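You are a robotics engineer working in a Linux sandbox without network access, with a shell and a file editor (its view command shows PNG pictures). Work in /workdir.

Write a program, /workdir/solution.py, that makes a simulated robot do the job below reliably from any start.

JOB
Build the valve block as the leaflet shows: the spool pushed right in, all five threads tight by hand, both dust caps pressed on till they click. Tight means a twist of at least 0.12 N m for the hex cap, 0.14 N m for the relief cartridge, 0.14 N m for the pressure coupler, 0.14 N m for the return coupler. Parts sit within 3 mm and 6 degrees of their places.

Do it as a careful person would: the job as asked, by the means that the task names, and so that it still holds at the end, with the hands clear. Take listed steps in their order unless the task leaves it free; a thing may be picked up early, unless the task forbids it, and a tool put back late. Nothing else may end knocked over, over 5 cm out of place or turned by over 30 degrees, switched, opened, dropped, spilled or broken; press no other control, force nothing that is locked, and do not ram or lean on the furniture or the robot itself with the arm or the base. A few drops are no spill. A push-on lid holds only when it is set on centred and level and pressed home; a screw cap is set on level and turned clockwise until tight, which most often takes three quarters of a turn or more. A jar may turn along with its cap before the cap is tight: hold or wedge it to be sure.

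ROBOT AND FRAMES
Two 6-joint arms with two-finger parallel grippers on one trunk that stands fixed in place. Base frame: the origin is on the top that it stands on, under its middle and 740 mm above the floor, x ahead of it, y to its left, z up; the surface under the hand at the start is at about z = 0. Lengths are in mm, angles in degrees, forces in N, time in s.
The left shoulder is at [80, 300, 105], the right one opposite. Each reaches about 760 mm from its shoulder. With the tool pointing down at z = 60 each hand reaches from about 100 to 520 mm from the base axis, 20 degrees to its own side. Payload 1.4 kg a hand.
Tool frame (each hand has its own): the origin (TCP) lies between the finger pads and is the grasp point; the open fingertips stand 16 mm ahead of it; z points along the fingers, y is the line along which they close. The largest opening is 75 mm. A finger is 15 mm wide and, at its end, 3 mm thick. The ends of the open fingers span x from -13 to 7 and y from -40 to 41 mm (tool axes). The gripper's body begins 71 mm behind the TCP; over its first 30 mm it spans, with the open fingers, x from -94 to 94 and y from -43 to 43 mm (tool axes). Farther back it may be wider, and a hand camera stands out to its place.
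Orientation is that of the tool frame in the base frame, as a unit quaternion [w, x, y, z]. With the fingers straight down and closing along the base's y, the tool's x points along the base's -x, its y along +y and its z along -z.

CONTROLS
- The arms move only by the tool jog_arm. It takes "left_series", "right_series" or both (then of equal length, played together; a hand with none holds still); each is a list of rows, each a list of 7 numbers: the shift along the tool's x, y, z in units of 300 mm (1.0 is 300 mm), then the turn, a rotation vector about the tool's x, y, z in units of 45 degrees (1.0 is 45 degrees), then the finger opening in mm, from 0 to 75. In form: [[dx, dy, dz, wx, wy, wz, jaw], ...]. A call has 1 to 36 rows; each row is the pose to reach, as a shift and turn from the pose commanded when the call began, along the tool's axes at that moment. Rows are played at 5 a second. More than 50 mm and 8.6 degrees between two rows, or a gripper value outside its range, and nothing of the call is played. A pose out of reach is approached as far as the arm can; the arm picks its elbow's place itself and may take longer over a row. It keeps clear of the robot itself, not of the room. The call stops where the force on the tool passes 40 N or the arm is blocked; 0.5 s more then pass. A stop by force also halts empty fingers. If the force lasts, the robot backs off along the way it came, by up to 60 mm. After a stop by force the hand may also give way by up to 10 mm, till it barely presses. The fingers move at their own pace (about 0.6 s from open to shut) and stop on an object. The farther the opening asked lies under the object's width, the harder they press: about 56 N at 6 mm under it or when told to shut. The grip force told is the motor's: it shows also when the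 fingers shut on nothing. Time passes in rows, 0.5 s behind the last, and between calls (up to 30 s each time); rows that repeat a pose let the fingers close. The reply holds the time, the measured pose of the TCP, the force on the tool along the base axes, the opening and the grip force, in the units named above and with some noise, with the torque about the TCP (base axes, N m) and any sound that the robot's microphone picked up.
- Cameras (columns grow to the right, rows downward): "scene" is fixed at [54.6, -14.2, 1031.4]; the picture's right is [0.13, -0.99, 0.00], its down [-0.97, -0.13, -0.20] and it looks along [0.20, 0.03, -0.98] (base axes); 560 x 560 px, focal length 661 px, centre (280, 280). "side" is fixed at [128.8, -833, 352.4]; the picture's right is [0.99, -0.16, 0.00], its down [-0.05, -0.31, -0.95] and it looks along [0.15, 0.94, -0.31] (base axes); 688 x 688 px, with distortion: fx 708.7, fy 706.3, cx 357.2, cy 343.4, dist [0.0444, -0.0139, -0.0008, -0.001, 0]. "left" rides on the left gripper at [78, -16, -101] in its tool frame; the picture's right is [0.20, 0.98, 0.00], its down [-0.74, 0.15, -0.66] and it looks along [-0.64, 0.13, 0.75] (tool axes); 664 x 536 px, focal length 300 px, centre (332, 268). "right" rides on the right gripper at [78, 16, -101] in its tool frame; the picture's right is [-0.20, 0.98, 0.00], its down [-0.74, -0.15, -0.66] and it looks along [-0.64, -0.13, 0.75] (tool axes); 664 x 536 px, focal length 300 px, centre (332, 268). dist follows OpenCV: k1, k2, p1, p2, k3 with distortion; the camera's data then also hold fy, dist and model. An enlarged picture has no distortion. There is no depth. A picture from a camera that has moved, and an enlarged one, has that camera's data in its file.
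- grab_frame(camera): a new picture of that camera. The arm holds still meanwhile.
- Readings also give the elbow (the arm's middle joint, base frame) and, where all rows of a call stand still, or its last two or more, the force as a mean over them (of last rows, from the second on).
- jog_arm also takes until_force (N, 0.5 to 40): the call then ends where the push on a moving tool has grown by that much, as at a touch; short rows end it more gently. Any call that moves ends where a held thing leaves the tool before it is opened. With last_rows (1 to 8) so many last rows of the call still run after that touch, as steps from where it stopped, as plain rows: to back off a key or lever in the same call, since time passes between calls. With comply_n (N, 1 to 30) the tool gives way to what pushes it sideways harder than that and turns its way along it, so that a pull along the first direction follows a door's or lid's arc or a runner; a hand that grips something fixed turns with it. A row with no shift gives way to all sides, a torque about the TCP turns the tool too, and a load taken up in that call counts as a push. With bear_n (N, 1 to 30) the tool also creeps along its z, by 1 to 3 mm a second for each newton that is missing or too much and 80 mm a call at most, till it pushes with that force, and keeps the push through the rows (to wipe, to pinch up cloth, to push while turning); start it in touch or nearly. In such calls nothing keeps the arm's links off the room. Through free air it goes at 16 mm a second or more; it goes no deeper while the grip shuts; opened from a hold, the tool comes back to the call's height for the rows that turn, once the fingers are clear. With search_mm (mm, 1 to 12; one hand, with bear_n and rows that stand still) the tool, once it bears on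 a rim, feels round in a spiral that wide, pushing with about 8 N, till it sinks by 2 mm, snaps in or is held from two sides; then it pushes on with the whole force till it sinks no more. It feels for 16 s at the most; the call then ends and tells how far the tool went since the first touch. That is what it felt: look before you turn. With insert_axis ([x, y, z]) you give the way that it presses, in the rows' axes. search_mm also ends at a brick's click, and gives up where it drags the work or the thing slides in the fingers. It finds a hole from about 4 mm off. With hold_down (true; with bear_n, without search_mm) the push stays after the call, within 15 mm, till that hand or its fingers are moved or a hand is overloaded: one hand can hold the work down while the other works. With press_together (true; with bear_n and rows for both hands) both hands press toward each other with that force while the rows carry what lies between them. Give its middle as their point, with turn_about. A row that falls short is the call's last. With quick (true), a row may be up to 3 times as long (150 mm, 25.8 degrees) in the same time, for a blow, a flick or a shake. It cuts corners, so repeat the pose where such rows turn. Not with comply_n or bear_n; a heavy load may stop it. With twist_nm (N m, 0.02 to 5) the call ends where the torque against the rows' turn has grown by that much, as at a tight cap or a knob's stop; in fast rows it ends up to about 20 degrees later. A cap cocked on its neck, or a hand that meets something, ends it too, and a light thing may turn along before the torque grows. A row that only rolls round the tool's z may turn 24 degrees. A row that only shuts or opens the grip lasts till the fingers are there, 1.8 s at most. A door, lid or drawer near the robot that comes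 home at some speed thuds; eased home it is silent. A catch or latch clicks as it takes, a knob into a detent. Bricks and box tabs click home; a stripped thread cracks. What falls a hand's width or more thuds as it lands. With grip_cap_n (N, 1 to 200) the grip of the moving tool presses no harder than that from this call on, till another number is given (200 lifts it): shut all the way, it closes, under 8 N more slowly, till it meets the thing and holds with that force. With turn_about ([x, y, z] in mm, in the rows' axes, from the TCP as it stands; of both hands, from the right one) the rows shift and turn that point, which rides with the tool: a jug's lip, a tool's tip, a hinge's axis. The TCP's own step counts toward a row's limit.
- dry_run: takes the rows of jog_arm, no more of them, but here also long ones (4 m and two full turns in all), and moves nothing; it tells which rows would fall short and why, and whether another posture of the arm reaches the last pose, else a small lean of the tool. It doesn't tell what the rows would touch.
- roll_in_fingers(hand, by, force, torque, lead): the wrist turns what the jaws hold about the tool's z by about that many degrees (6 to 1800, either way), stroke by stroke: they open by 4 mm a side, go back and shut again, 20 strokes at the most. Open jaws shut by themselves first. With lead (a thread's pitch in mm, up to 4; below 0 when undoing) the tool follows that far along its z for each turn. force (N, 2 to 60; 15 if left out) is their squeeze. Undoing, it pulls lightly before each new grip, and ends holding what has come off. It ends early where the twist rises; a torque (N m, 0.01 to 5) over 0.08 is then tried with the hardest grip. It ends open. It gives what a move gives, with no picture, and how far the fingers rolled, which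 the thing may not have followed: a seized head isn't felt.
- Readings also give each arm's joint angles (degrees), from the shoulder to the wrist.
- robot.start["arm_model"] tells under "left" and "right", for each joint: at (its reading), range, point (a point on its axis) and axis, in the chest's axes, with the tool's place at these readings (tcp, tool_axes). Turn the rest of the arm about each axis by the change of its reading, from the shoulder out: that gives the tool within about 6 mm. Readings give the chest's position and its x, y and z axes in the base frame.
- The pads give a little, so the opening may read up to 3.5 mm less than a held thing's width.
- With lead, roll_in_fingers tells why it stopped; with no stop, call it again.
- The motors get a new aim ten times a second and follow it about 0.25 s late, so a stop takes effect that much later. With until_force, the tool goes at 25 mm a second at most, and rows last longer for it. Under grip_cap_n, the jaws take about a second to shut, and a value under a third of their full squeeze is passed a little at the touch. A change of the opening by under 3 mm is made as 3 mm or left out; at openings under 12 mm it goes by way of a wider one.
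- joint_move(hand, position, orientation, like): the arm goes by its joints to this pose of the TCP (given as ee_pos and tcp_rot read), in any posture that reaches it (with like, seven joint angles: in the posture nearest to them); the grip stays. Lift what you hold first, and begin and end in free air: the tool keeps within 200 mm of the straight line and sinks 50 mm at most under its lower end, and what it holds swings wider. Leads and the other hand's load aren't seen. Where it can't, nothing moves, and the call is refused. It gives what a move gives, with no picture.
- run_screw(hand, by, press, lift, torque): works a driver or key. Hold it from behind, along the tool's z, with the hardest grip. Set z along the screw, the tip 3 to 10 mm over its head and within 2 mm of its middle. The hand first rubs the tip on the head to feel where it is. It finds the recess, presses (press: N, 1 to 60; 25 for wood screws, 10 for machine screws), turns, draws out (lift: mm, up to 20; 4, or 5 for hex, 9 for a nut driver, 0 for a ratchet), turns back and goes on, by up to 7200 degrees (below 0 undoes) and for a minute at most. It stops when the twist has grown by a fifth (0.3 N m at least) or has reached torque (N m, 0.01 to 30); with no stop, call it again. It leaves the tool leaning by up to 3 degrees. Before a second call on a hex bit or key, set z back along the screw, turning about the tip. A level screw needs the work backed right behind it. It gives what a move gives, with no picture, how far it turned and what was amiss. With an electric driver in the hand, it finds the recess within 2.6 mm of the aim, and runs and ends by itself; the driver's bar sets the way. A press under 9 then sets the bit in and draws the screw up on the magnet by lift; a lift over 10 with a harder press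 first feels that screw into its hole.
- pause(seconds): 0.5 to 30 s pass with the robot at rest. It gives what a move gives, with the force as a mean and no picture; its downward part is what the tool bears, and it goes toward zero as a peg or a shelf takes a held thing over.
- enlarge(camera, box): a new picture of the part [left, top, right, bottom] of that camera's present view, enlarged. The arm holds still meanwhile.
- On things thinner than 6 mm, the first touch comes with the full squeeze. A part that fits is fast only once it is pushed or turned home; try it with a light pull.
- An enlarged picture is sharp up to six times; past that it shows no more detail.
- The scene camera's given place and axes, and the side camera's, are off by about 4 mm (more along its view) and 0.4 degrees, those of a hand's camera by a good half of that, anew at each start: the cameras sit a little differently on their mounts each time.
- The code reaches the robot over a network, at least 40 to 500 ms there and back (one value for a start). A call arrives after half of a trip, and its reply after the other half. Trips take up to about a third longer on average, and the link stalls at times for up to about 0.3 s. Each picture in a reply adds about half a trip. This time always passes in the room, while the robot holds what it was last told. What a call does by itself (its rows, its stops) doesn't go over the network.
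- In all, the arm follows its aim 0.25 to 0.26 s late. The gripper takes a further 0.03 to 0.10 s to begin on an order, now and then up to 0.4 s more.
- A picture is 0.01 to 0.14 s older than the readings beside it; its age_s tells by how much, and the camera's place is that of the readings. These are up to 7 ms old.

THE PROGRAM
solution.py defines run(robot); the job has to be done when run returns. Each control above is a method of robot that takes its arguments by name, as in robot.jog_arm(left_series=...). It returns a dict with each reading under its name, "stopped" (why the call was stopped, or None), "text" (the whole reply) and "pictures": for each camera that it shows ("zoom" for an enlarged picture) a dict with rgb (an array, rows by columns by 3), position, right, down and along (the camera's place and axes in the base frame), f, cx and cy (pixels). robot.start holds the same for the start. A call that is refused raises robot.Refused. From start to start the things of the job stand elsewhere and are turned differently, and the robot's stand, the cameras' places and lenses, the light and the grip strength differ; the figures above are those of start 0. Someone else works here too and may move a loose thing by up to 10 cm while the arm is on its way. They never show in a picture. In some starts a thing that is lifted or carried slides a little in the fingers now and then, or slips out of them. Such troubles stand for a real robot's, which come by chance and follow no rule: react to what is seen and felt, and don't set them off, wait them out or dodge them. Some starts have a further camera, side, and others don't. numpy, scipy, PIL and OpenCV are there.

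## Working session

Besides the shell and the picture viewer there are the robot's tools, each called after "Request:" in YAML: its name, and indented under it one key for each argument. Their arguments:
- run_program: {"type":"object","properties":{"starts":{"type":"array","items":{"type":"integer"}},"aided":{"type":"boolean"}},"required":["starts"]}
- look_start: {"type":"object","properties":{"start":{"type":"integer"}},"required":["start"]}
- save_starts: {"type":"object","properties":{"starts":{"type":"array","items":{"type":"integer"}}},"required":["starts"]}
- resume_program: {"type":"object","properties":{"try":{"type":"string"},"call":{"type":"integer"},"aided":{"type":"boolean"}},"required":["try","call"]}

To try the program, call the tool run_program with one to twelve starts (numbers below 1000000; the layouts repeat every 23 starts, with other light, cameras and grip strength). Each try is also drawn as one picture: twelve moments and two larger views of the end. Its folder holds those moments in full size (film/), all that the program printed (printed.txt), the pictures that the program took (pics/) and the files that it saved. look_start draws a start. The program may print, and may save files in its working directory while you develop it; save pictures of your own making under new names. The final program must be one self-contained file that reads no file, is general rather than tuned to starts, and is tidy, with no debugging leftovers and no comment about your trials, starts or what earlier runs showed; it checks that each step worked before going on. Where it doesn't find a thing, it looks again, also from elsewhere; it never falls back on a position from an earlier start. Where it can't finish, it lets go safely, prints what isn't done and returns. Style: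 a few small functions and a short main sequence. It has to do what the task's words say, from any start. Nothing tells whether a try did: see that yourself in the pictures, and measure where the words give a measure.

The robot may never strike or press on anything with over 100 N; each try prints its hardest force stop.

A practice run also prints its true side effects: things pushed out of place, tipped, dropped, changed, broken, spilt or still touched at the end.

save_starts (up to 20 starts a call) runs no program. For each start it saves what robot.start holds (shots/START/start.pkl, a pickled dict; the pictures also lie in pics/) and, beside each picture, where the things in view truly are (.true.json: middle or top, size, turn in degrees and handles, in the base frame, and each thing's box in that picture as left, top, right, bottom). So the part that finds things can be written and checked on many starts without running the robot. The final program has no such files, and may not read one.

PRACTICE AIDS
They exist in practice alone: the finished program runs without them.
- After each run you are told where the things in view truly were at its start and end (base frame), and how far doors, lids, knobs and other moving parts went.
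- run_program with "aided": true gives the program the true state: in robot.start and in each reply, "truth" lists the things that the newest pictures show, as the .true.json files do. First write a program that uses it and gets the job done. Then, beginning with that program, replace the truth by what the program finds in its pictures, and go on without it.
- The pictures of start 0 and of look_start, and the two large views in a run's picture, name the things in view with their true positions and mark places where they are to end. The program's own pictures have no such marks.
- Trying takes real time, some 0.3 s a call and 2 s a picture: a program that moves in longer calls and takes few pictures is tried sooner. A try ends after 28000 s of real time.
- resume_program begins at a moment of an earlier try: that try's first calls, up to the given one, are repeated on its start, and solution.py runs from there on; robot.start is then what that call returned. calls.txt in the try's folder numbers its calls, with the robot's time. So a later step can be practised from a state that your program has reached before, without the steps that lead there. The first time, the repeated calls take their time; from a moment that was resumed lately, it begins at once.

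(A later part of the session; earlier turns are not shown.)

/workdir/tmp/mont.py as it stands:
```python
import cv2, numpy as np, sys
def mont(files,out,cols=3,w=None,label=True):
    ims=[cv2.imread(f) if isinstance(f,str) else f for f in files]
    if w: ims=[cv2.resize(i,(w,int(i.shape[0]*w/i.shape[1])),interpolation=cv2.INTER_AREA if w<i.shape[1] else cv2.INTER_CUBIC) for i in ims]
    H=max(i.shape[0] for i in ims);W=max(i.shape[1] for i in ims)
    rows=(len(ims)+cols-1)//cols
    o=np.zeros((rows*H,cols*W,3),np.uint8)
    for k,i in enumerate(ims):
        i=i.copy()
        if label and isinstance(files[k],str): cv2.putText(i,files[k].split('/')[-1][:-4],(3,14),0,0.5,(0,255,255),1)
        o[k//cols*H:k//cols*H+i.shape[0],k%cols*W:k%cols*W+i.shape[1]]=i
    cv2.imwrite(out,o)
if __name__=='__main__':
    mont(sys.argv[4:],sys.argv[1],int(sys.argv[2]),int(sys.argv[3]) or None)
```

```bash
cd /workdir; cat src/d_arm.py src/f_block.py
```

```text
# ---------------------------------------------------------------- one arm

# What a calibration finds: joint offsets, sag per N m, the foot's pose and the camera's seat.
ERROR_MEAN = np.r_[np.zeros(6), 0, 0.04, 0.08, 0.2, 0.6, 0, 0, 0, 0, 0, -0.4, 0, np.zeros(6)]
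ERROR_SPREAD = np.r_[[2.5] * 6, 1e-3, 0.03, 0.08, 0.2, 0.5, 1e-3, 20, 20, 20, 0.6, 0.6, 1e-3, [2.5] * 3, [0.25] * 3]


class Arm:
    """Moves one arm by its calibrated model, and keeps track of what it was last told."""

    def __init__(self, robot, name):
        self.robot, self.name = robot, name
        self.side = 1 if name == "right" else -1
        self.signs = np.array([self.side, 1, 1, 1, self.side, self.side])
        model = robot.start["arm_model"][name]
        self.foot = pose(model["point"][0] * (X + Y))
        self.limits = np.sort([self.angles(ends) for ends in np.transpose(model["range"])], 0)
        self.balls = body_balls(self.side)
        self.prior = np.array([ERROR_MEAN, ERROR_SPREAD])
        self.errors, self.fix, self.sightings = ERROR_MEAN, np.eye(4), []
        self.opening, self.load, self.joints = 75.0, None, self.angles(model["at"])
        self.read(robot.start)
        self.home = self.q
        self.mount = inv(self.read_pose(self.q)) @ Picture(robot.start["pictures"][name]).camera
        self.resync()

    def angles(self, readings):
        return (np.array(readings)[JOINTS] - [0, 0, 0, 0, 90, 0]) * self.signs

    def read_pose(self, q):
        return self.foot @ chain(q)[..., 6, :, :]

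    def read(self, reply):
        """Takes in a reply; the TCP's place sharpens the coarser joint readings."""
        self.reply = reply
        q = self.angles(reply[self.name + "_joint angles"])
        frames = self.foot @ chain(q)
        moves = np.radians(leverage(frames, frames[6, :3, 3])[1])
        miss = reply[self.name + "_ee_pos"] - frames[6, :3, 3]
        self.q = q + moves @ np.linalg.solve(moves.T @ moves + 8 * np.eye(3), miss)
        self.joints = np.clip(self.joints, self.q - BACKLASH, self.q + BACKLASH)
        self.width = reply[self.name + "_opening"]

    def resync(self):
        """Tells the arm to stay where it is, so that its aim is known again."""
        self.aim = np.clip(self.q, self.limits[0] + 1, self.limits[1] - 1)
        tool = self.read_pose(self.aim)
        x, y, z, w = Rotation.from_matrix(tool[:3, :3]).as_quat().tolist()
        self.read(self.robot.joint_move(hand=self.name, position=tool[:3, 3].tolist(), orientation=[w, x, y, z],
                                        like=self.reply[self.name + "_joint angles"]))

    def frames(self, q, errors=None):
        """Where the links truly are at these readings."""
        errors = self.errors if errors is None else errors
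        foot = self.foot @ pose(errors[12:15], errors[15:18])
        return foot @ chain(q + errors[:6] + errors[6:12] * own_weight(q))

    def ball_middles(self, frames):
        links, middles, _ = self.balls
        return carry(frames[..., links, :, :], middles[:, None])[..., 0, :]

    def hides(self, points):
        """Which points the gripper hides from its own camera."""
        eye, local = self.seat()[:3, 3], carry(inv(self.tool()), points)
        hidden = np.zeros(len(points), bool)
        fingers = finger_outline(self.width + 1)
        for corners in (fingers[fingers[:, 1] > 0], fingers[fingers[:, 1] < 0], BODY_CORNERS):
            planes = ConvexHull(corners).equations
            start, rate = planes[:, :3] @ eye + planes[:, 3] - 0.7, (local - eye) @ planes[:, :3].T
            cross = -start / np.where(rate == 0, 1e-9, rate)
            hidden |= np.where(rate < 0, cross, 0).max(1) < np.where(rate >= 0, cross, 1).min(1)
        return hidden

    def seat(self, errors=None):
        """The camera's pose in the tool's frame."""
        errors = self.errors if errors is None else errors
        return pose(errors[18:21], errors[21:24]) @ self.mount

    def tool(self):
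        return self.fix @ self.frames(self.joints)[6]

    def solve(self, tools):
        """Readings at which the tool truly has these poses."""
        foot = self.fix @ self.foot @ pose(self.errors[12:15], self.errors[15:18])
        q = unchain(inv(foot) @ tools) - self.errors[:6]
        return q - self.errors[6:12] * own_weight(q)

    def learn(self, block, seen, info):
        """Refits the model to one more picture, in which the block at its known place seemed to be at seen."""
        top = pose(BLOCK * Z)
        doubt = inv(info + 1e-3 * np.eye(6)) + np.diag([0.35] * 3 + [0.12] * 3) ** 2
        self.sightings.append((self.joints, inv(seen @ top) @ self.tool() @ self.seat(), np.linalg.cholesky(inv(doubt)).T))
        q, cameras, weights = map(np.array, zip(*self.sightings))

        def misses(errors):
            off = twist(cameras @ inv(self.frames(q, errors)[:, 6] @ self.seat(errors)) @ block @ top)
            off = (weights @ off[..., None]).ravel()
            return np.r_[off / (1 + (off / 3) ** 2) ** 0.25, (errors - self.prior[0]) / self.prior[1]]

        self.errors = least_squares(misses, self.errors, x_scale=self.prior[1], max_nfev=12).x
        self.fix = np.eye(4)

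    def leeway(self, q):
        """Degrees to the nearest joint stop; negative out of reach."""
        return np.nan_to_num(np.minimum(q - self.limits[0], self.limits[1] - q).min(-1), nan=-99)

    def send(self, aims, opening=None, **options):
        """Plays joint aims, one a row."""
        self.opening = self.opening if opening is None else float(np.clip(opening, 0, 75))
        for first in range(0, len(aims), 36):
            part = np.array(aims[first:first + 36])
            steps = inv(self.read_pose(self.aim)) @ self.read_pose(part)
            rows = [[*row, self.opening] for row in (twist(steps) / ([300] * 3 + [45] * 3)).tolist()]
            self.read(self.robot.jog_arm(**{self.name + "_series": rows}, **options))
            self.aim = part[-1]
            if self.reply["stopped"]:
                self.resync()
                raise Setback(f"the {self.name} arm was stopped: {self.reply['stopped']}")

    def follow(self, path, opening=None, **options):
        """Goes through these postures, aiming ahead of each joint by its friction."""
        aims, last, lead = [], self.joints, self.aim - self.joints
        for q in path:
            lead = np.clip(lead + 4 * (q - last), -FRICTION - BACKLASH, FRICTION + BACKLASH)
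            aims.append(q + lead)
            last = q
        self.send(aims, opening, **options)

    def glide(self, tool, step=20.0, opening=None):
        """Moves the tool in a straight line, by so many mm a row."""
        now = self.tool()
        way = twist(inv(now) @ tool)
        path = self.solve(between(now, tool, int(max(norm(way[:3]) / step, norm(way[3:]) / 6)) + 1))
        if self.leeway(path).min() < -1:
            raise Setback(f"the {self.name} arm can't follow that line")
        self.follow(path, opening)

    def settle(self, tool, within=0.5, point=np.zeros(3), weights=(1, 1, 0.5)):
        """Creeps up on a pose till a point on the tool is that near to its place."""
        goal = self.solve(tool)
        for _ in range(8):
            now = self.tool()
            if norm((carry(tool, point[None]) - carry(now, point[None]))[0] * weights) < within:
                return
            axes, moves = leverage(self.frames(self.joints), carry(now, point[None])[0])
            miss, lead = goal - self.joints, self.aim - self.q
            share = np.r_[(carry(tool, point[None]) - carry(now, point[None]))[0], 0]
            wrist = np.where(np.abs(miss[3:]) > 0.25, miss[3:], 0)
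            arm = np.linalg.lstsq(np.radians(moves[:3].T), share[:3] - np.radians(wrist @ moves[3:]), rcond=1e-2)[0]
            miss = np.r_[arm, wrist]
            way = np.sign(miss)
            taut = np.maximum(way * lead, 0.8 * FRICTION) + BACKLASH - way * (self.q - self.joints)
            self.send([np.where(np.abs(miss) > 0.035, self.q + miss + way * taut, self.aim)])

    def grip(self, opening, force=200):
        self.send([self.aim], opening, grip_cap_n=force)

    def look(self, point=None, width=None):
        """A picture from the hand; with a point, so many mm about it, enlarged."""
        camera = self.tool() @ self.seat()
        if point is None:
            return Picture(self.robot.grab_frame(camera=self.name)["pictures"][self.name], camera)
        whole = Picture(self.robot.start["pictures"][self.name], camera)
        return Picture(self.robot.enlarge(camera=self.name, box=whole.box(point, width))["pictures"]["zoom"], camera)


# ---------------------------------------------------------------- seeing the block

def block_edges():
    """Edges on the block's top: points, normals toward the brighter side, channel, chamfer's foot."""
    edges = []
    angles = np.linspace(0, 2 * np.pi, 40, endpoint=False)
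    ring = np.c_[np.cos(angles), np.sin(angles), 0 * angles]
    for x, y, radius in PORTS.values():
        edges.append((ring * radius + (x, y, BLOCK[2]), ring, 0, -0.8 * (ring + Z)))
    for channel, (port, radius) in enumerate(RINGS.items(), 1):
        middle = (*PORTS[port][:2], BLOCK[2])
        edges += [(ring * (radius + side * 1.25) + middle, -side * ring, channel, 0 * ring) for side in (-1, 1)]
    for out, along in ((X, Y), (-X, Y), (Y, X), (-Y, X)):
        points = (out / 2 + np.linspace(-0.46, 0.46, 40)[:, None] * along + Z) * BLOCK - 0.5 * out
        edges.append((points, np.tile(-out, (40, 1)), 0, np.tile(0.5 * (out - Z), (40, 1))))
    points, normals, channels, feet = zip(*edges)
    return np.vstack(points), np.vstack(normals), np.repeat(channels, 40), np.vstack(feet)


def block_channels(rgb):
    """Brightness, redness and blueness."""
    return np.stack([rgb.min(-1), rgb[..., 0] - rgb[..., 1], rgb[..., 2] - rgb[..., 0]], -1)


def fit_block(picture, block, spread, hidden=None):
    """Fits the block's pose to a picture, from a guess that is good to about spread (mm, degrees).

    Returns the pose, the information on its twist, and the share of the edges in view that were met."""
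    points, normals, channels, feet = block_edges()
    image = block_channels(blur(picture.rgb, 0.7))
    prior, guess = np.repeat(spread, 3) ** -2.0, block @ pose(BLOCK * Z)
    top, points = guess, points - BLOCK * Z
    scale = picture.focal[0] / norm(top[:3, 3] - picture.camera[:3, 3])
    for reach in np.maximum(np.geomspace(min(2.5 * spread[0], 6) * scale, 0.8 * scale, 7), 2):
        pixels, across = crosswise(picture, carry(top, points), np.cross(Z, normals) @ top[:3, :3].T)
        steps = np.arange(-reach - 1, reach + 1.1, 0.5)
        values = sample(image, pixels[:, None] + steps[:, None] * across[:, None])[np.arange(len(points)), :, channels]
        place, height = peak(values[:, 2:] - values[:, :-2])
        miss = steps[1] + place / 2
        to_foot = ((picture.project(carry(top, points + feet)) - pixels) * across).sum(1)
        miss = np.where(np.abs(miss - to_foot) < np.abs(miss), miss - to_foot, miss)
        in_view = picture.shows(pixels, reach) & ~(hidden(carry(top, points)) if hidden else False)
        slopes, noise, step = pull(picture, top, points, across), max(reach / 6, 0.3), np.zeros(6)
        for _ in range(5):
            weights = in_view * (height > 4) / (noise ** 2 + (miss - slopes @ step) ** 2) / 10
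            info = slopes.T * weights @ slopes
            step = np.linalg.solve(info + np.diag(prior), slopes.T @ (weights * miss) - prior * twist(inv(guess) @ top))
        top = top @ pose(step[:3], step[3:])
    met = in_view & (height > 4) & (np.abs(miss - slopes @ step) < 2 * noise)
    return top @ pose(-BLOCK * Z), info, met.sum() / max(in_view.sum(), 150)


def spot_block(picture, around, span, turns):
    """Searches a square of the bench for the block's top. Returns its match (0 to 1) and pose."""
    cell = 2.0
    axis = np.arange(-span, span + 1, cell)
    grid = np.stack(np.meshgrid(axis, axis, [BLOCK[2]]), -1)[:, :, 0]
    pixels = picture.project(carry(around, grid))
    rgb = sample(blur(picture.rgb, 0.8), pixels)
    plan = block_channels(rgb) / (blur(rgb.mean(-1), 6)[..., None] + 30)
    plan = (plan - blur(plan, 3)) * picture.shows(pixels)[..., None]
    best = (0, around)
    for turn in turns:
        local = carry(spin(Z, -turn), np.stack(np.meshgrid(*[np.arange(-90, 91, cell)] * 2, [0]), -1)[:, :, 0])[..., :2]
        pattern = (np.abs(local) < BLOCK[:2] / 2).all(-1)[..., None] * np.array([0.6, 0.1, -0.1])
        for x, y, radius in PORTS.values():
            pattern[norm(local - (x, y)) < radius, 0] = 0
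        for port, colour in zip(RINGS, ((0.2, 0.9, -0.9), (0.2, -0.1, 0.7))):
            pattern[np.abs(norm(local - PORTS[port][:2]) - RINGS[port]) < 1.5] = colour
        pattern = blur(pattern.astype(np.float32), 0.8)
        pattern -= blur(pattern, 3)
        mask = (np.abs(local) < BLOCK[:2] / 2 + 2).all(-1).astype(np.float32)
        energy = cv2.matchTemplate((blur(plan, 0.6) ** 2).sum(-1), mask, cv2.TM_CCORR) + 1
        pattern *= mask[..., None]
        match = cv2.matchTemplate(blur(plan, 0.6), pattern, cv2.TM_CCORR) / np.sqrt(energy * (pattern ** 2).sum())
        _, score, _, (col, row) = cv2.minMaxLoc(match)
        if score > best[0]:
            best = score, around @ pose((axis[col] + 90, axis[row] + 90, 0), Z * turn)
    return best
```

```bash
cd /workdir; cat src/h_bench.py dev.py solution.py; cat lib.py
```

```text
# ---------------------------------------------------------------- the bench: what is where, and ways round it

DOWN = spin(Y, 180)
MAST = [solid(pose((0, 0, 35)), (90, 90, 70), 45), solid(pose((0, 0, 60), Y * -18) @ pose(Z * 250), (64, 64, 500), 32)]


class Bench:
    """What is known of the bench, and the arms' ways over it."""

    def __init__(self, robot):
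        self.robot = robot
        self.arms = [Arm(robot, "left"), Arm(robot, "right")]
        self.block, self.leaflet, self.parts = None, None, []

    def obstacles(self, without=None):
        solids = list(MAST)
        if self.block is not None:
            solids += [solid(self.block @ pose((x, y, size[2] / 2)), size) for (x, y), size in FIXTURES]
        if self.leaflet is not None:
            solids.append(solid(self.leaflet @ spin(X, -LEAN) @ pose((0, 50, 150)), (460, 130, 340)))
        return solids + [s for part in self.parts if part is not without and not part.held for s in part.solids()]

    def clearance(self, arm, q, opening, solids, load=None):
        """Least gap of the fingers (and their load), and of the rest of the arm, in each of the postures (n, 6)."""
        frames = arm.fix @ arm.frames(q)
        fingers = finger_outline(opening)
        fingers = carry(frames[:, 6], fingers if load is None else np.vstack([fingers, load]))
        links, _, radii = arm.balls
        balls = arm.ball_middles(frames)
        hand, trunk = links >= 3, links <= 1
        other = self.arms[arm is self.arms[0]]
        others = other.ball_middles(other.frames(other.q))
        body = [(np.minimum(distance(balls[:, links > 1], solids), balls[:, links > 1, 2]) - radii[links > 1]).min(1),
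                (norm(balls[:, hand, None] - balls[:, None, trunk]) - radii[hand, None] - radii[trunk]).min((1, 2)) - 5,
                (norm(fingers[:, ::3, None] - balls[:, None, trunk]) - radii[trunk]).min((1, 2)) - 5,
                (norm(balls[:, links > 1, None] - others) - radii[links > 1, None] - radii).min((1, 2)) - 25]
        return np.minimum(distance(fingers, solids), fingers[..., 2]).min(1), np.min(body, 0)

    def roomy(self, arm, q, margin=15):
        """Which of the postures (..., 6) keep that far from everything."""
        flat = q.reshape(-1, 6)
        free = arm.leeway(flat) > 0
        if free.any():
            gaps = self.clearance(arm, flat[free], arm.opening, self.obstacles(), arm.load)
            free[free] = np.min(gaps, 0) > np.broadcast_to(margin, q.shape[:-1]).ravel()[free]
        return free.reshape(q.shape[:-1])

    def route(self, arm, goal):
        """Corners of a way through free air to a posture, direct or by a detour."""
        ends = np.array([arm.joints, goal])
        gaps = np.min(self.clearance(arm, ends, arm.opening, self.obstacles(), arm.load), 0)
        share = np.linspace(0, 1, 21)[1:-1]
        margins = [np.minimum(gap - 1 + 60 * share, 18) for gap in gaps]
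        if self.roomy(arm, ends[0] + share[:, None] * (goal - ends[0]), np.minimum(margins[0], margins[1][::-1])).all():
            return ends
        for spread in (12, 25, 50):
            vias = ends[0] + RANDOM.uniform(0, 1, (400, 1)) * (goal - ends[0]) + RANDOM.normal(0, spread, (400, 6))
            vias = vias[self.roomy(arm, vias, 25)]
            lengths = (norm((vias[:, None] - ends) * [3, 3, 3, 1.5, 1.5, 1])).sum(1)
            for via in vias[np.argsort(lengths)[:80]]:
                if self.roomy(arm, ends[:, None] + share[:, None] * (via - ends[:, None]), margins).all():
                    return np.array([ends[0], via, goal])
        raise Setback(f"the {arm.name} arm finds no free way")

    def travel(self, arm, goal, opening=None):
        """Takes the arm through free air to a posture."""
        arm.fix, path = np.eye(4), []
        for a, b in itertools.pairwise(self.route(arm, goal)):
            tools = arm.read_pose(np.linspace(a, b, 21))
            steps = twist(inv(tools[:-1]) @ tools[1:])
            rows = int(20 * max(norm(steps[:, :3]).max() / 36, norm(steps[:, 3:]).max() / 7)) + 1
            path += list(np.linspace(a, b, rows + 1)[1:])
        arm.follow(path, opening)

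    def viewpoints(self, arm, point, near, far, count=1500):
        """Free postures whose camera sees a point from that far, past the fingers; and the lines of sight."""
        azimuth, tilt, roll = RANDOM.uniform((0, 0, 0), (360, 50, 360), (count, 3)).T
        tools = spin(Z, azimuth) @ spin(Y, tilt) @ spin(Z, roll) @ DOWN
        sights = (tools @ arm.seat())[:, :3, :3] @ unit(np.array([0, -0.42, 1]))
        tools[:, :3, 3] = point - sights * RANDOM.uniform(near, far, (count, 1)) - tools[:, :3, :3] @ arm.seat()[:3, 3]
        q = arm.solve(tools)
        keep = (arm.leeway(q) > 4) & (sights[:, 2] < -0.45)
        keep[keep] = self.roomy(arm, q[keep], 20 if arm.sightings else 45)
        return q[keep], sights[keep]

    def sight_block(self, arm):
        """Looks at the block and improves the arm's model by it."""
        picture = arm.look(self.block[:3, 3] + BLOCK * Z, 190)
        seen = self.block
        if len(arm.sightings) < 4:
            seen = spot_block(picture, seen, 140, range(-8, 9, 4))[1]
            seen = fit_block(picture, seen, (8, 4), arm.hides)[0]
        seen, info, met = fit_block(picture, seen, (2, 2), arm.hides)
        if met > 0.6:
            arm.learn(self.block, seen, info)
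        return met > 0.6

    def calibrate(self, arm, views=8):
        """Looks at the block from postures that differ as much as they can."""
        tried = [arm.q]
        for _ in range(views + 4):
            q, _ = self.viewpoints(arm, self.block[:3, 3] + BLOCK * Z, 170, 330)
            if len(arm.sightings) >= views or not len(q):
                break
            novelty = norm((q[:, None] - np.array(tried)) * [1.5, 1.5, 1.5, 1.3, 1.3, 0.7]).min(1)
            tried.append(q[np.argmax(np.minimum(novelty, 90) - 0.3 * np.abs(q - arm.q).max(1))])
            self.travel(arm, tried[-1])
            self.sight_block(arm)

    def park(self, arm):
        """Folds an arm up out of the other's way."""
        self.travel(arm, np.array([-arm.side * 25, -15, 85, 75, 0, 0]))


import sys,pickle,time
from core import *
np.set_printoptions(precision=2,suppress=True,linewidth=220)
T0=time.time()
def log(*a):
    with open('log.txt','a') as f: print('%6.1f'%(time.time()-T0),*a,file=f)
def truth(r,name): return [t for t in r['truth'] if t['name']==name]
def setup(robot):
    b=Bench(robot);t=truth(robot.start,'valve block')[0]
    b.block=pose(np.array(t['centre'])*(X+Y),Z*t['yaw'])
    t=truth(robot.start,'leaflet')[0];b.leaflet=pose(np.array(t['centre'])*(X+Y),Z*t['yaw'])@pose(-96.5*Y)
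    return b
import sys; sys.path.insert(0,'/workdir')
from dev import *
def run(robot):
    b=setup(robot);out=[];things=robot.start['truth']
    for a in b.arms: b.park(a)
    for a in b.arms:
        b.calibrate(a);log(a.name,len(a.sightings),a.errors)
        for jaw in (75,40,15):
            a.grip(jaw);out.append(('finger',a.name,a.width,a.seat(),a.tool(),a.look(a.tool()[:3,3]+a.tool()[:3,2]*10,jaw+25)))
        a.grip(75)
        for t in things:
            c=np.array(t['centre'])
            if t['name'] in('leaflet','seal box','carton','clip box') or (c[1]>b.block[1,3]-20)!=(a.name=='left'): continue
            if t['name']=='valve block': continue
            for lo,hi in ((-1,-.9),(-.75,-.5)):
                q,s=b.viewpoints(a,c,160,200);k=(s[:,2]>=lo)&(s[:,2]<hi)
                if not k.any(): continue
                q=q[k];b.travel(a,q[np.abs(q-a.q).max(1).argmin()])
                out.append((t,a.name,a.width,a.seat(),a.tool(),a.look(c,max(t['size'])*1.3+10)))
        if a.name=='right':
            c=(b.block@[75,0,34,1])[:3];q,s=b.viewpoints(a,c,180,260,4000);k=(s@b.block[:3,0]).argmin();b.travel(a,q[k])
            out.append(('bore',a.name,a.width,a.seat(),a.tool(),a.look(c,120)))
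        q,s=b.viewpoints(a,b.block[:3,3]+BLOCK*Z,170,200);b.travel(a,q[np.argmin(s[:,2])]);X0=a.tool()
        for k in range(8):
            G=pose(RANDOM.normal(0,3 if k%2 else 10,3))@X0;a.glide(G);e0=a.tool()[:3,3]-G[:3,3];t=a.reply['time'];a.settle(G)
            p=a.look(b.block[:3,3]+BLOCK*Z,190);seen,info,met=fit_block(p,b.block,(2,2),a.hides)
            log('glide',e0,'settle',twist(a.tool()@inv(G))[3:],a.tool()[:3,3]-G[:3,3],round(a.reply['time']-t,1),'seen',twist(inv(b.block@pose(BLOCK*Z))@seen@pose(BLOCK*Z)),round(met,2))
        b.park(a)
    pickle.dump(out,open('out.pkl','wb'))
import numpy as np, pickle
from scipy.spatial.transform import Rotation as Rot
def T(R=np.eye(3),p=(0,0,0)):
    M=np.eye(4);M[:3,:3]=R;M[:3,3]=p;return M
def rv(v): return Rot.from_rotvec(np.radians(v)).as_matrix()
def q2R(q): return Rot.from_quat([q[1],q[2],q[3],q[0]]).as_matrix()
def R2q(R):
    q=Rot.from_matrix(R).as_quat();return [float(q[3]),float(q[0]),float(q[1]),float(q[2])]
def logR(R): return np.degrees(Rot.from_matrix(R).as_rotvec())
DOWN=np.diag([-1.,1,-1])
IDX=[0,1,3,4,5,6]
class Kin:
    def __init__(s,start,side):
        m=start['arm_model'][side]
        s.at=np.array(m['at'])[IDX];s.rng=np.array(m['range'])[IDX]
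        c=np.array(start['chest position'])
        s.pt=np.array(m['point'])[IDX]+c;a=np.array(m['axis'])[IDX];s.ax=a/np.linalg.norm(a,axis=1)[:,None]
        s.M=T(Rot.from_matrix(np.array(m['tool_axes']).T).as_matrix(),np.array(m['tcp'])+c)
    def fk(s,q,jac=False):
        A=np.eye(4);P=[];W=[]
        for i in range(6):
            P.append(A[:3,:3]@s.pt[i]+A[:3,3]);W.append(A[:3,:3]@s.ax[i])
            R=rv(s.ax[i]*(q[i]-s.at[i]));A=A@T(R,s.pt[i]-R@s.pt[i])
        X=A@s.M
        if not jac: return X
        P=np.array(P);W=np.array(W)
        return X,np.vstack([np.cross(W,X[:3,3]-P).T*np.pi/180,W.T]),P,W
    def ik(s,X,q):
        q=np.array(q,float)
        for i in range(60):
            Y,J,_,_=s.fk(q,True)
            e=np.r_[X[:3,3]-Y[:3,3],logR(X[:3,:3]@Y[:3,:3].T)]
            if np.abs(e).max()<1e-3:break
            d=np.linalg.solve(J.T@J+1e-3*np.eye(6),J.T@e);q+=d*min(1,20/np.abs(d).max())
        return q
def pose(r,side): return T(q2R(r[side+'_tcp_rot']),r[side+'_ee_pos'])
def joints(r,side): return np.array(r[side+'_joint angles'])[IDX]
def rows_to(C,Xs,jaw):
    out=[]
    for X in Xs:
        D=np.linalg.inv(C)@X
        out.append([*(D[:3,3]/300),*(logR(D[:3,:3])/45),jaw])
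    return [[float(v) for v in r] for r in out]
def interp(A,B,n):
    w=logR(B[:3,:3]@A[:3,:3].T)
    return [T(rv(w*k/n)@A[:3,:3],A[:3,3]+(B[:3,3]-A[:3,3])*k/n) for k in range(1,n+1)]
import cv2, json
def loadpic(path):
    path=path[:-4] if path.endswith('.png') else path
    d=json.load(open(path+'.json'));d={k:(np.array(v) if isinstance(v,list) else v) for k,v in d.items()}
    d['rgb']=cv2.imread(path+'.png')[:,:,::-1].copy();return d
def camT(p):
    return T(Rot.from_matrix(np.c_[p['right'],p['down'],p['along']]).as_matrix(),p['position'])
def proj(p,P,C=None):
    C=camT(p) if C is None else C
    v=(np.asarray(P,float)-C[:3,3])@C[:3,:3]
    x,y=v[...,0]/v[...,2],v[...,1]/v[...,2]
    if p.get('dist') is not None:
        k1,k2,p1,p2,k3=p['dist'];r=x*x+y*y;g=1+r*(k1+r*(k2+r*k3))
        x,y=x*g+2*p1*x*y+p2*(r+2*x*x),y*g+p1*(r+2*y*y)+2*p2*x*y
    return np.stack([p['f']*x+p['cx']-.5,p.get('fy',p['f'])*y+p['cy']-.5],-1)
def rectify(p,o,ex,ey,w,h,res,C=None):
    u,v=np.meshgrid((np.arange(int(w/res))+.5)*res-w/2,h/2-(np.arange(int(h/res))+.5)*res)
    P=np.array(o)+u[...,None]*np.array(ex)+v[...,None]*np.array(ey)
    m=proj(p,P,C).astype(np.float32)
    return cv2.remap(p['rgb'],m[...,0],m[...,1],cv2.INTER_LINEAR)
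def grid(im,w,h,res,step=10):
    im=im.copy()
    for k in range(-int(w/2/step),int(w/2/step)+1):
        x=int((k*step+w/2)/res);ov=im.copy();cv2.line(ov,(x,0),(x,im.shape[0]),(255,255,0),1);im=cv2.addWeighted(ov,.3,im,.7,0);cv2.putText(im,str(k*step),(x+1,10),0,.35,(255,255,0))
    for k in range(-int(h/2/step),int(h/2/step)+1):
        y=int((h/2-k*step)/res);ov=im.copy();cv2.line(ov,(0,y),(im.shape[1],y),(255,255,0),1);im=cv2.addWeighted(ov,.3,im,.7,0);cv2.putText(im,str(k*step),(1,y-1),0,.35,(255,255,0))
    return im
def save(path,rgb): cv2.imwrite(path,np.ascontiguousarray(rgb[:,:,::-1]))
class Arm(Kin):
    def __init__(s,robot,side):
        Kin.__init__(s,robot.start,side);s.robot=robot;s.side=side;s.jaw=75.;s.r=robot.start
        p=robot.start['pictures'].get(side)
        s.cam=T(Rot.from_matrix(np.c_[[.2,.98,0],[-.74,.15,-.66],[-.64,.13,.75]] if side=='left' else np.c_[[-.2,.98,0],[-.74,-.15,-.66],[-.64,-.13,.75]]).as_matrix(),[78,-16 if side=='left' else 16,-101])
        s.qc=s.q
    @property
    def X(s): return pose(s.r,s.side)
    @property
    def q(s): return joints(s.r,s.side)
    def sync(s):
        X=s.X;s.qc=s.ik(X,s.q)
        s.r=s.robot.joint_move(hand=s.side,position=[float(v) for v in X[:3,3]],orientation=R2q(X[:3,:3]),like=s.r[s.side+'_joint angles'])
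    def play(s,qs,jaw=None,**kw):
        if jaw is not None: s.jaw=jaw
        for i in range(0,len(qs),36):
            part=qs[i:i+36]
            s.r=s.robot.jog_arm(**{s.side+'_series':rows_to(s.fk(s.qc),[s.fk(q) for q in part],s.jaw)},**kw)
            s.qc=np.array(part[-1])
        return s.r
    def goq(s,q,mm=35,deg=7,**kw):
        n=1
        while True:
            qs=[s.qc+(q-s.qc)*k/n for k in range(n+1)];Xs=[s.fk(v) for v in qs]
            m=max(max(np.linalg.norm(A[:3,3]-B[:3,3])/mm,np.linalg.norm(logR(A[:3,:3]@B[:3,:3].T))/deg) for A,B in zip(Xs,Xs[1:]))
            if m<=1: break
            n=max(n+1,int(n*m))
        return s.play(qs[1:],**kw)
    def ok(s,X,q0=None,margin=3):
        q=s.ik(X,s.qc if q0 is None else q0);Y=s.fk(q)
        good=np.linalg.norm(Y[:3,3]-X[:3,3])<.1 and (q>s.rng[:,0]+margin).all() and (q<s.rng[:,1]-margin).all()
        return q if good else None
```

```bash
cd /workdir; cat > tmp/v1.py <<'E'
import sys; sys.path.insert(0,'/workdir')
from core import *
import pickle
out=pickle.load(open('runs/008_start20/out.pkl','rb'))
ims=[]
for i,(t,n,w,seat,tool,p) in enumerate(out):
    name=t if isinstance(t,str) else t['name']
    print(i,n,name,w,p.size,p.focal.round(), '' if isinstance(t,str) else {k:v for k,v in t.items() if k not in('name','box')})
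    im=p.rgb.astype(np.uint8)[:,:,::-1].copy();cv2.putText(im,f'{i} {name}',(5,25),0,.9,(0,255,255),2)
    cv2.imwrite(f'tmp/o{i:02d}.png',im)
E
python3 tmp/v1.py; python3 tmp/mont.py tmp/m1.png 4 480 tmp/o0[0-9].png tmp/o1[0-5].png; python3 tmp/mont.py tmp/m2.png 4 480 tmp/o1[6-9].png tmp/o[23]*.png
```

```text
0 left finger 74.9 [664 536] [733. 733.] 
1 left finger 40.0 [664 536] [1125. 1125.] 
2 left finger 15.1 [664 536] [1796. 1796.] 
3 left poppet 74.5 [664 536] [1808. 1808.] {'centre': [166.0, 503.0, 9.0], 'size': [15.0, 15.0, 18.0], 'yaw': 133.0, 'tilt': 0, 'foot_top_z': [0.0, 18.0]}
4 left poppet 74.5 [664 536] [1796. 1796.] {'centre': [166.0, 503.0, 9.0], 'size': [15.0, 15.0, 18.0], 'yaw': 133.0, 'tilt': 0, 'foot_top_z': [0.0, 18.0]}
5 left poppet spring 74.5 [664 536] [1788. 1788.] {'centre': [192.0, 157.0, 7.0], 'size': [14.0, 14.0, 15.0], 'yaw': -100.0, 'tilt': 90, 'foot_top_z': [-2.0, 15.0]}
6 left poppet spring 74.5 [664 536] [1788. 1788.] {'centre': [192.0, 157.0, 7.0], 'size': [14.0, 14.0, 15.0], 'yaw': -100.0, 'tilt': 90, 'foot_top_z': [-2.0, 15.0]}
7 left poppet 74.5 [664 536] [1788. 1788.] {'centre': [237.0, 248.0, 7.0], 'size': [15.0, 15.0, 18.0], 'yaw': 2.0, 'tilt': 90, 'foot_top_z': [-1.0, 16.0]}
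8 left poppet 74.5 [664 536] [1796. 1796.] {'centre': [237.0, 248.0, 7.0], 'size': [15.0, 15.0, 18.0], 'yaw': 2.0, 'tilt': 90, 'foot_top_z': [-1.0, 16.0]}
9 left poppet spring 74.5 [664 536] [1808. 1808.] {'centre': [390.0, 118.0, 8.0], 'size': [14.0, 14.0, 15.0], 'yaw': -150.0, 'tilt': 0, 'foot_top_z': [0.0, 15.0]}
10 left poppet spring 74.5 [664 536] [1788. 1788.] {'centre': [390.0, 118.0, 8.0], 'size': [14.0, 14.0, 15.0], 'yaw': -150.0, 'tilt': 0, 'foot_top_z': [0.0, 15.0]}
11 left hex cap 74.5 [664 536] [1796. 1796.] {'centre': [404.0, 279.0, 10.0], 'size': [25.0, 22.0, 19.0], 'yaw': -102.0, 'tilt': 0, 'foot_top_z': [0.0, 19.0]}
12 left hex cap 74.5 [664 536] [1808. 1808.] {'centre': [404.0, 279.0, 10.0], 'size': [25.0, 22.0, 19.0], 'yaw': -102.0, 'tilt': 0, 'foot_top_z': [0.0, 19.0]}
13 left hex cap 74.5 [664 536] [1796. 1796.] {'centre': [421.0, 200.0, 10.0], 'size': [25.0, 22.0, 19.0], 'yaw': 156.0, 'tilt': 0, 'foot_top_z': [0.0, 19.0]}
14 left hex cap 74.5 [664 536] [1796. 1796.] {'centre': [421.0, 200.0, 10.0], 'size': [25.0, 22.0, 19.0], 'yaw': 156.0, 'tilt': 0, 'foot_top_z': [0.0, 19.0]}
15 left dust cap 74.5 [664 536] [1796. 1796.] {'centre': [142.0, 292.0, 9.0], 'size': [24.0, 24.0, 18.0], 'yaw': -18.0, 'tilt': 0, 'foot_top_z': [0.0, 18.0]}
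16 left dust cap 74.5 [664 536] [1808. 1808.] {'centre': [258.0, 405.0, 12.0], 'size': [26.0, 26.0, 22.0], 'yaw': 75.0, 'tilt': 61, 'foot_top_z': [-9.0, 33.0]}
17 left dust cap 74.5 [664 536] [1808. 1808.] {'centre': [258.0, 405.0, 12.0], 'size': [26.0, 26.0, 22.0], 'yaw': 75.0, 'tilt': 61, 'foot_top_z': [-9.0, 33.0]}
18 right finger 74.9 [664 536] [717. 717.] 
19 right finger 40.0 [664 536] [1101. 1101.] 
20 right finger 15.1 [664 536] [1780. 1780.] 
21 right control spool 74.9 [664 536] [600. 600.] {'centre': [225.0, -118.0, 23.0], 'size': [24.0, 24.0, 106.0], 'yaw': 180.0, 'tilt': 90, 'foot_top_z': [10.0, 36.0]}
22 right control spool 74.9 [664 536] [545. 545.] {'centre': [225.0, -118.0, 23.0], 'size': [24.0, 24.0, 106.0], 'yaw': 180.0, 'tilt': 90, 'foot_top_z': [10.0, 36.0]}
23 right relief cartridge 74.9 [664 536] [1102. 1102.] {'centre': [394.0, 25.0, 13.0], 'size': [30.0, 26.0, 58.0], 'yaw': 64.0, 'tilt': 90, 'foot_top_z': [0.0, 26.0]}
24 right relief cartridge 74.9 [664 536] [963. 963.] {'centre': [394.0, 25.0, 13.0], 'size': [30.0, 26.0, 58.0], 'yaw': 64.0, 'tilt': 90, 'foot_top_z': [0.0, 26.0]}
25 right pressure coupler 74.9 [664 536] [1444. 1444.] {'centre': [268.0, -89.0, 12.0], 'size': [28.0, 24.0, 44.0], 'yaw': -95.0, 'tilt': 90, 'foot_top_z': [0.0, 24.0]}
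26 right pressure coupler 74.9 [664 536] [1412. 1412.] {'centre': [268.0, -89.0, 12.0], 'size': [28.0, 24.0, 44.0], 'yaw': -95.0, 'tilt': 90, 'foot_top_z': [0.0, 24.0]}
27 right return coupler 74.9 [664 536] [1201. 1201.] {'centre': [65.0, -105.0, 14.0], 'size': [31.0, 29.0, 54.0], 'yaw': 51.0, 'tilt': 88, 'foot_top_z': [-1.0, 29.0]}
28 right return coupler 74.9 [664 536] [1059. 1059.] {'centre': [65.0, -105.0, 14.0], 'size': [31.0, 29.0, 54.0], 'yaw': 51.0, 'tilt': 88, 'foot_top_z': [-1.0, 29.0]}
29 right bore 74.9 [664 536] [788. 788.] 
```

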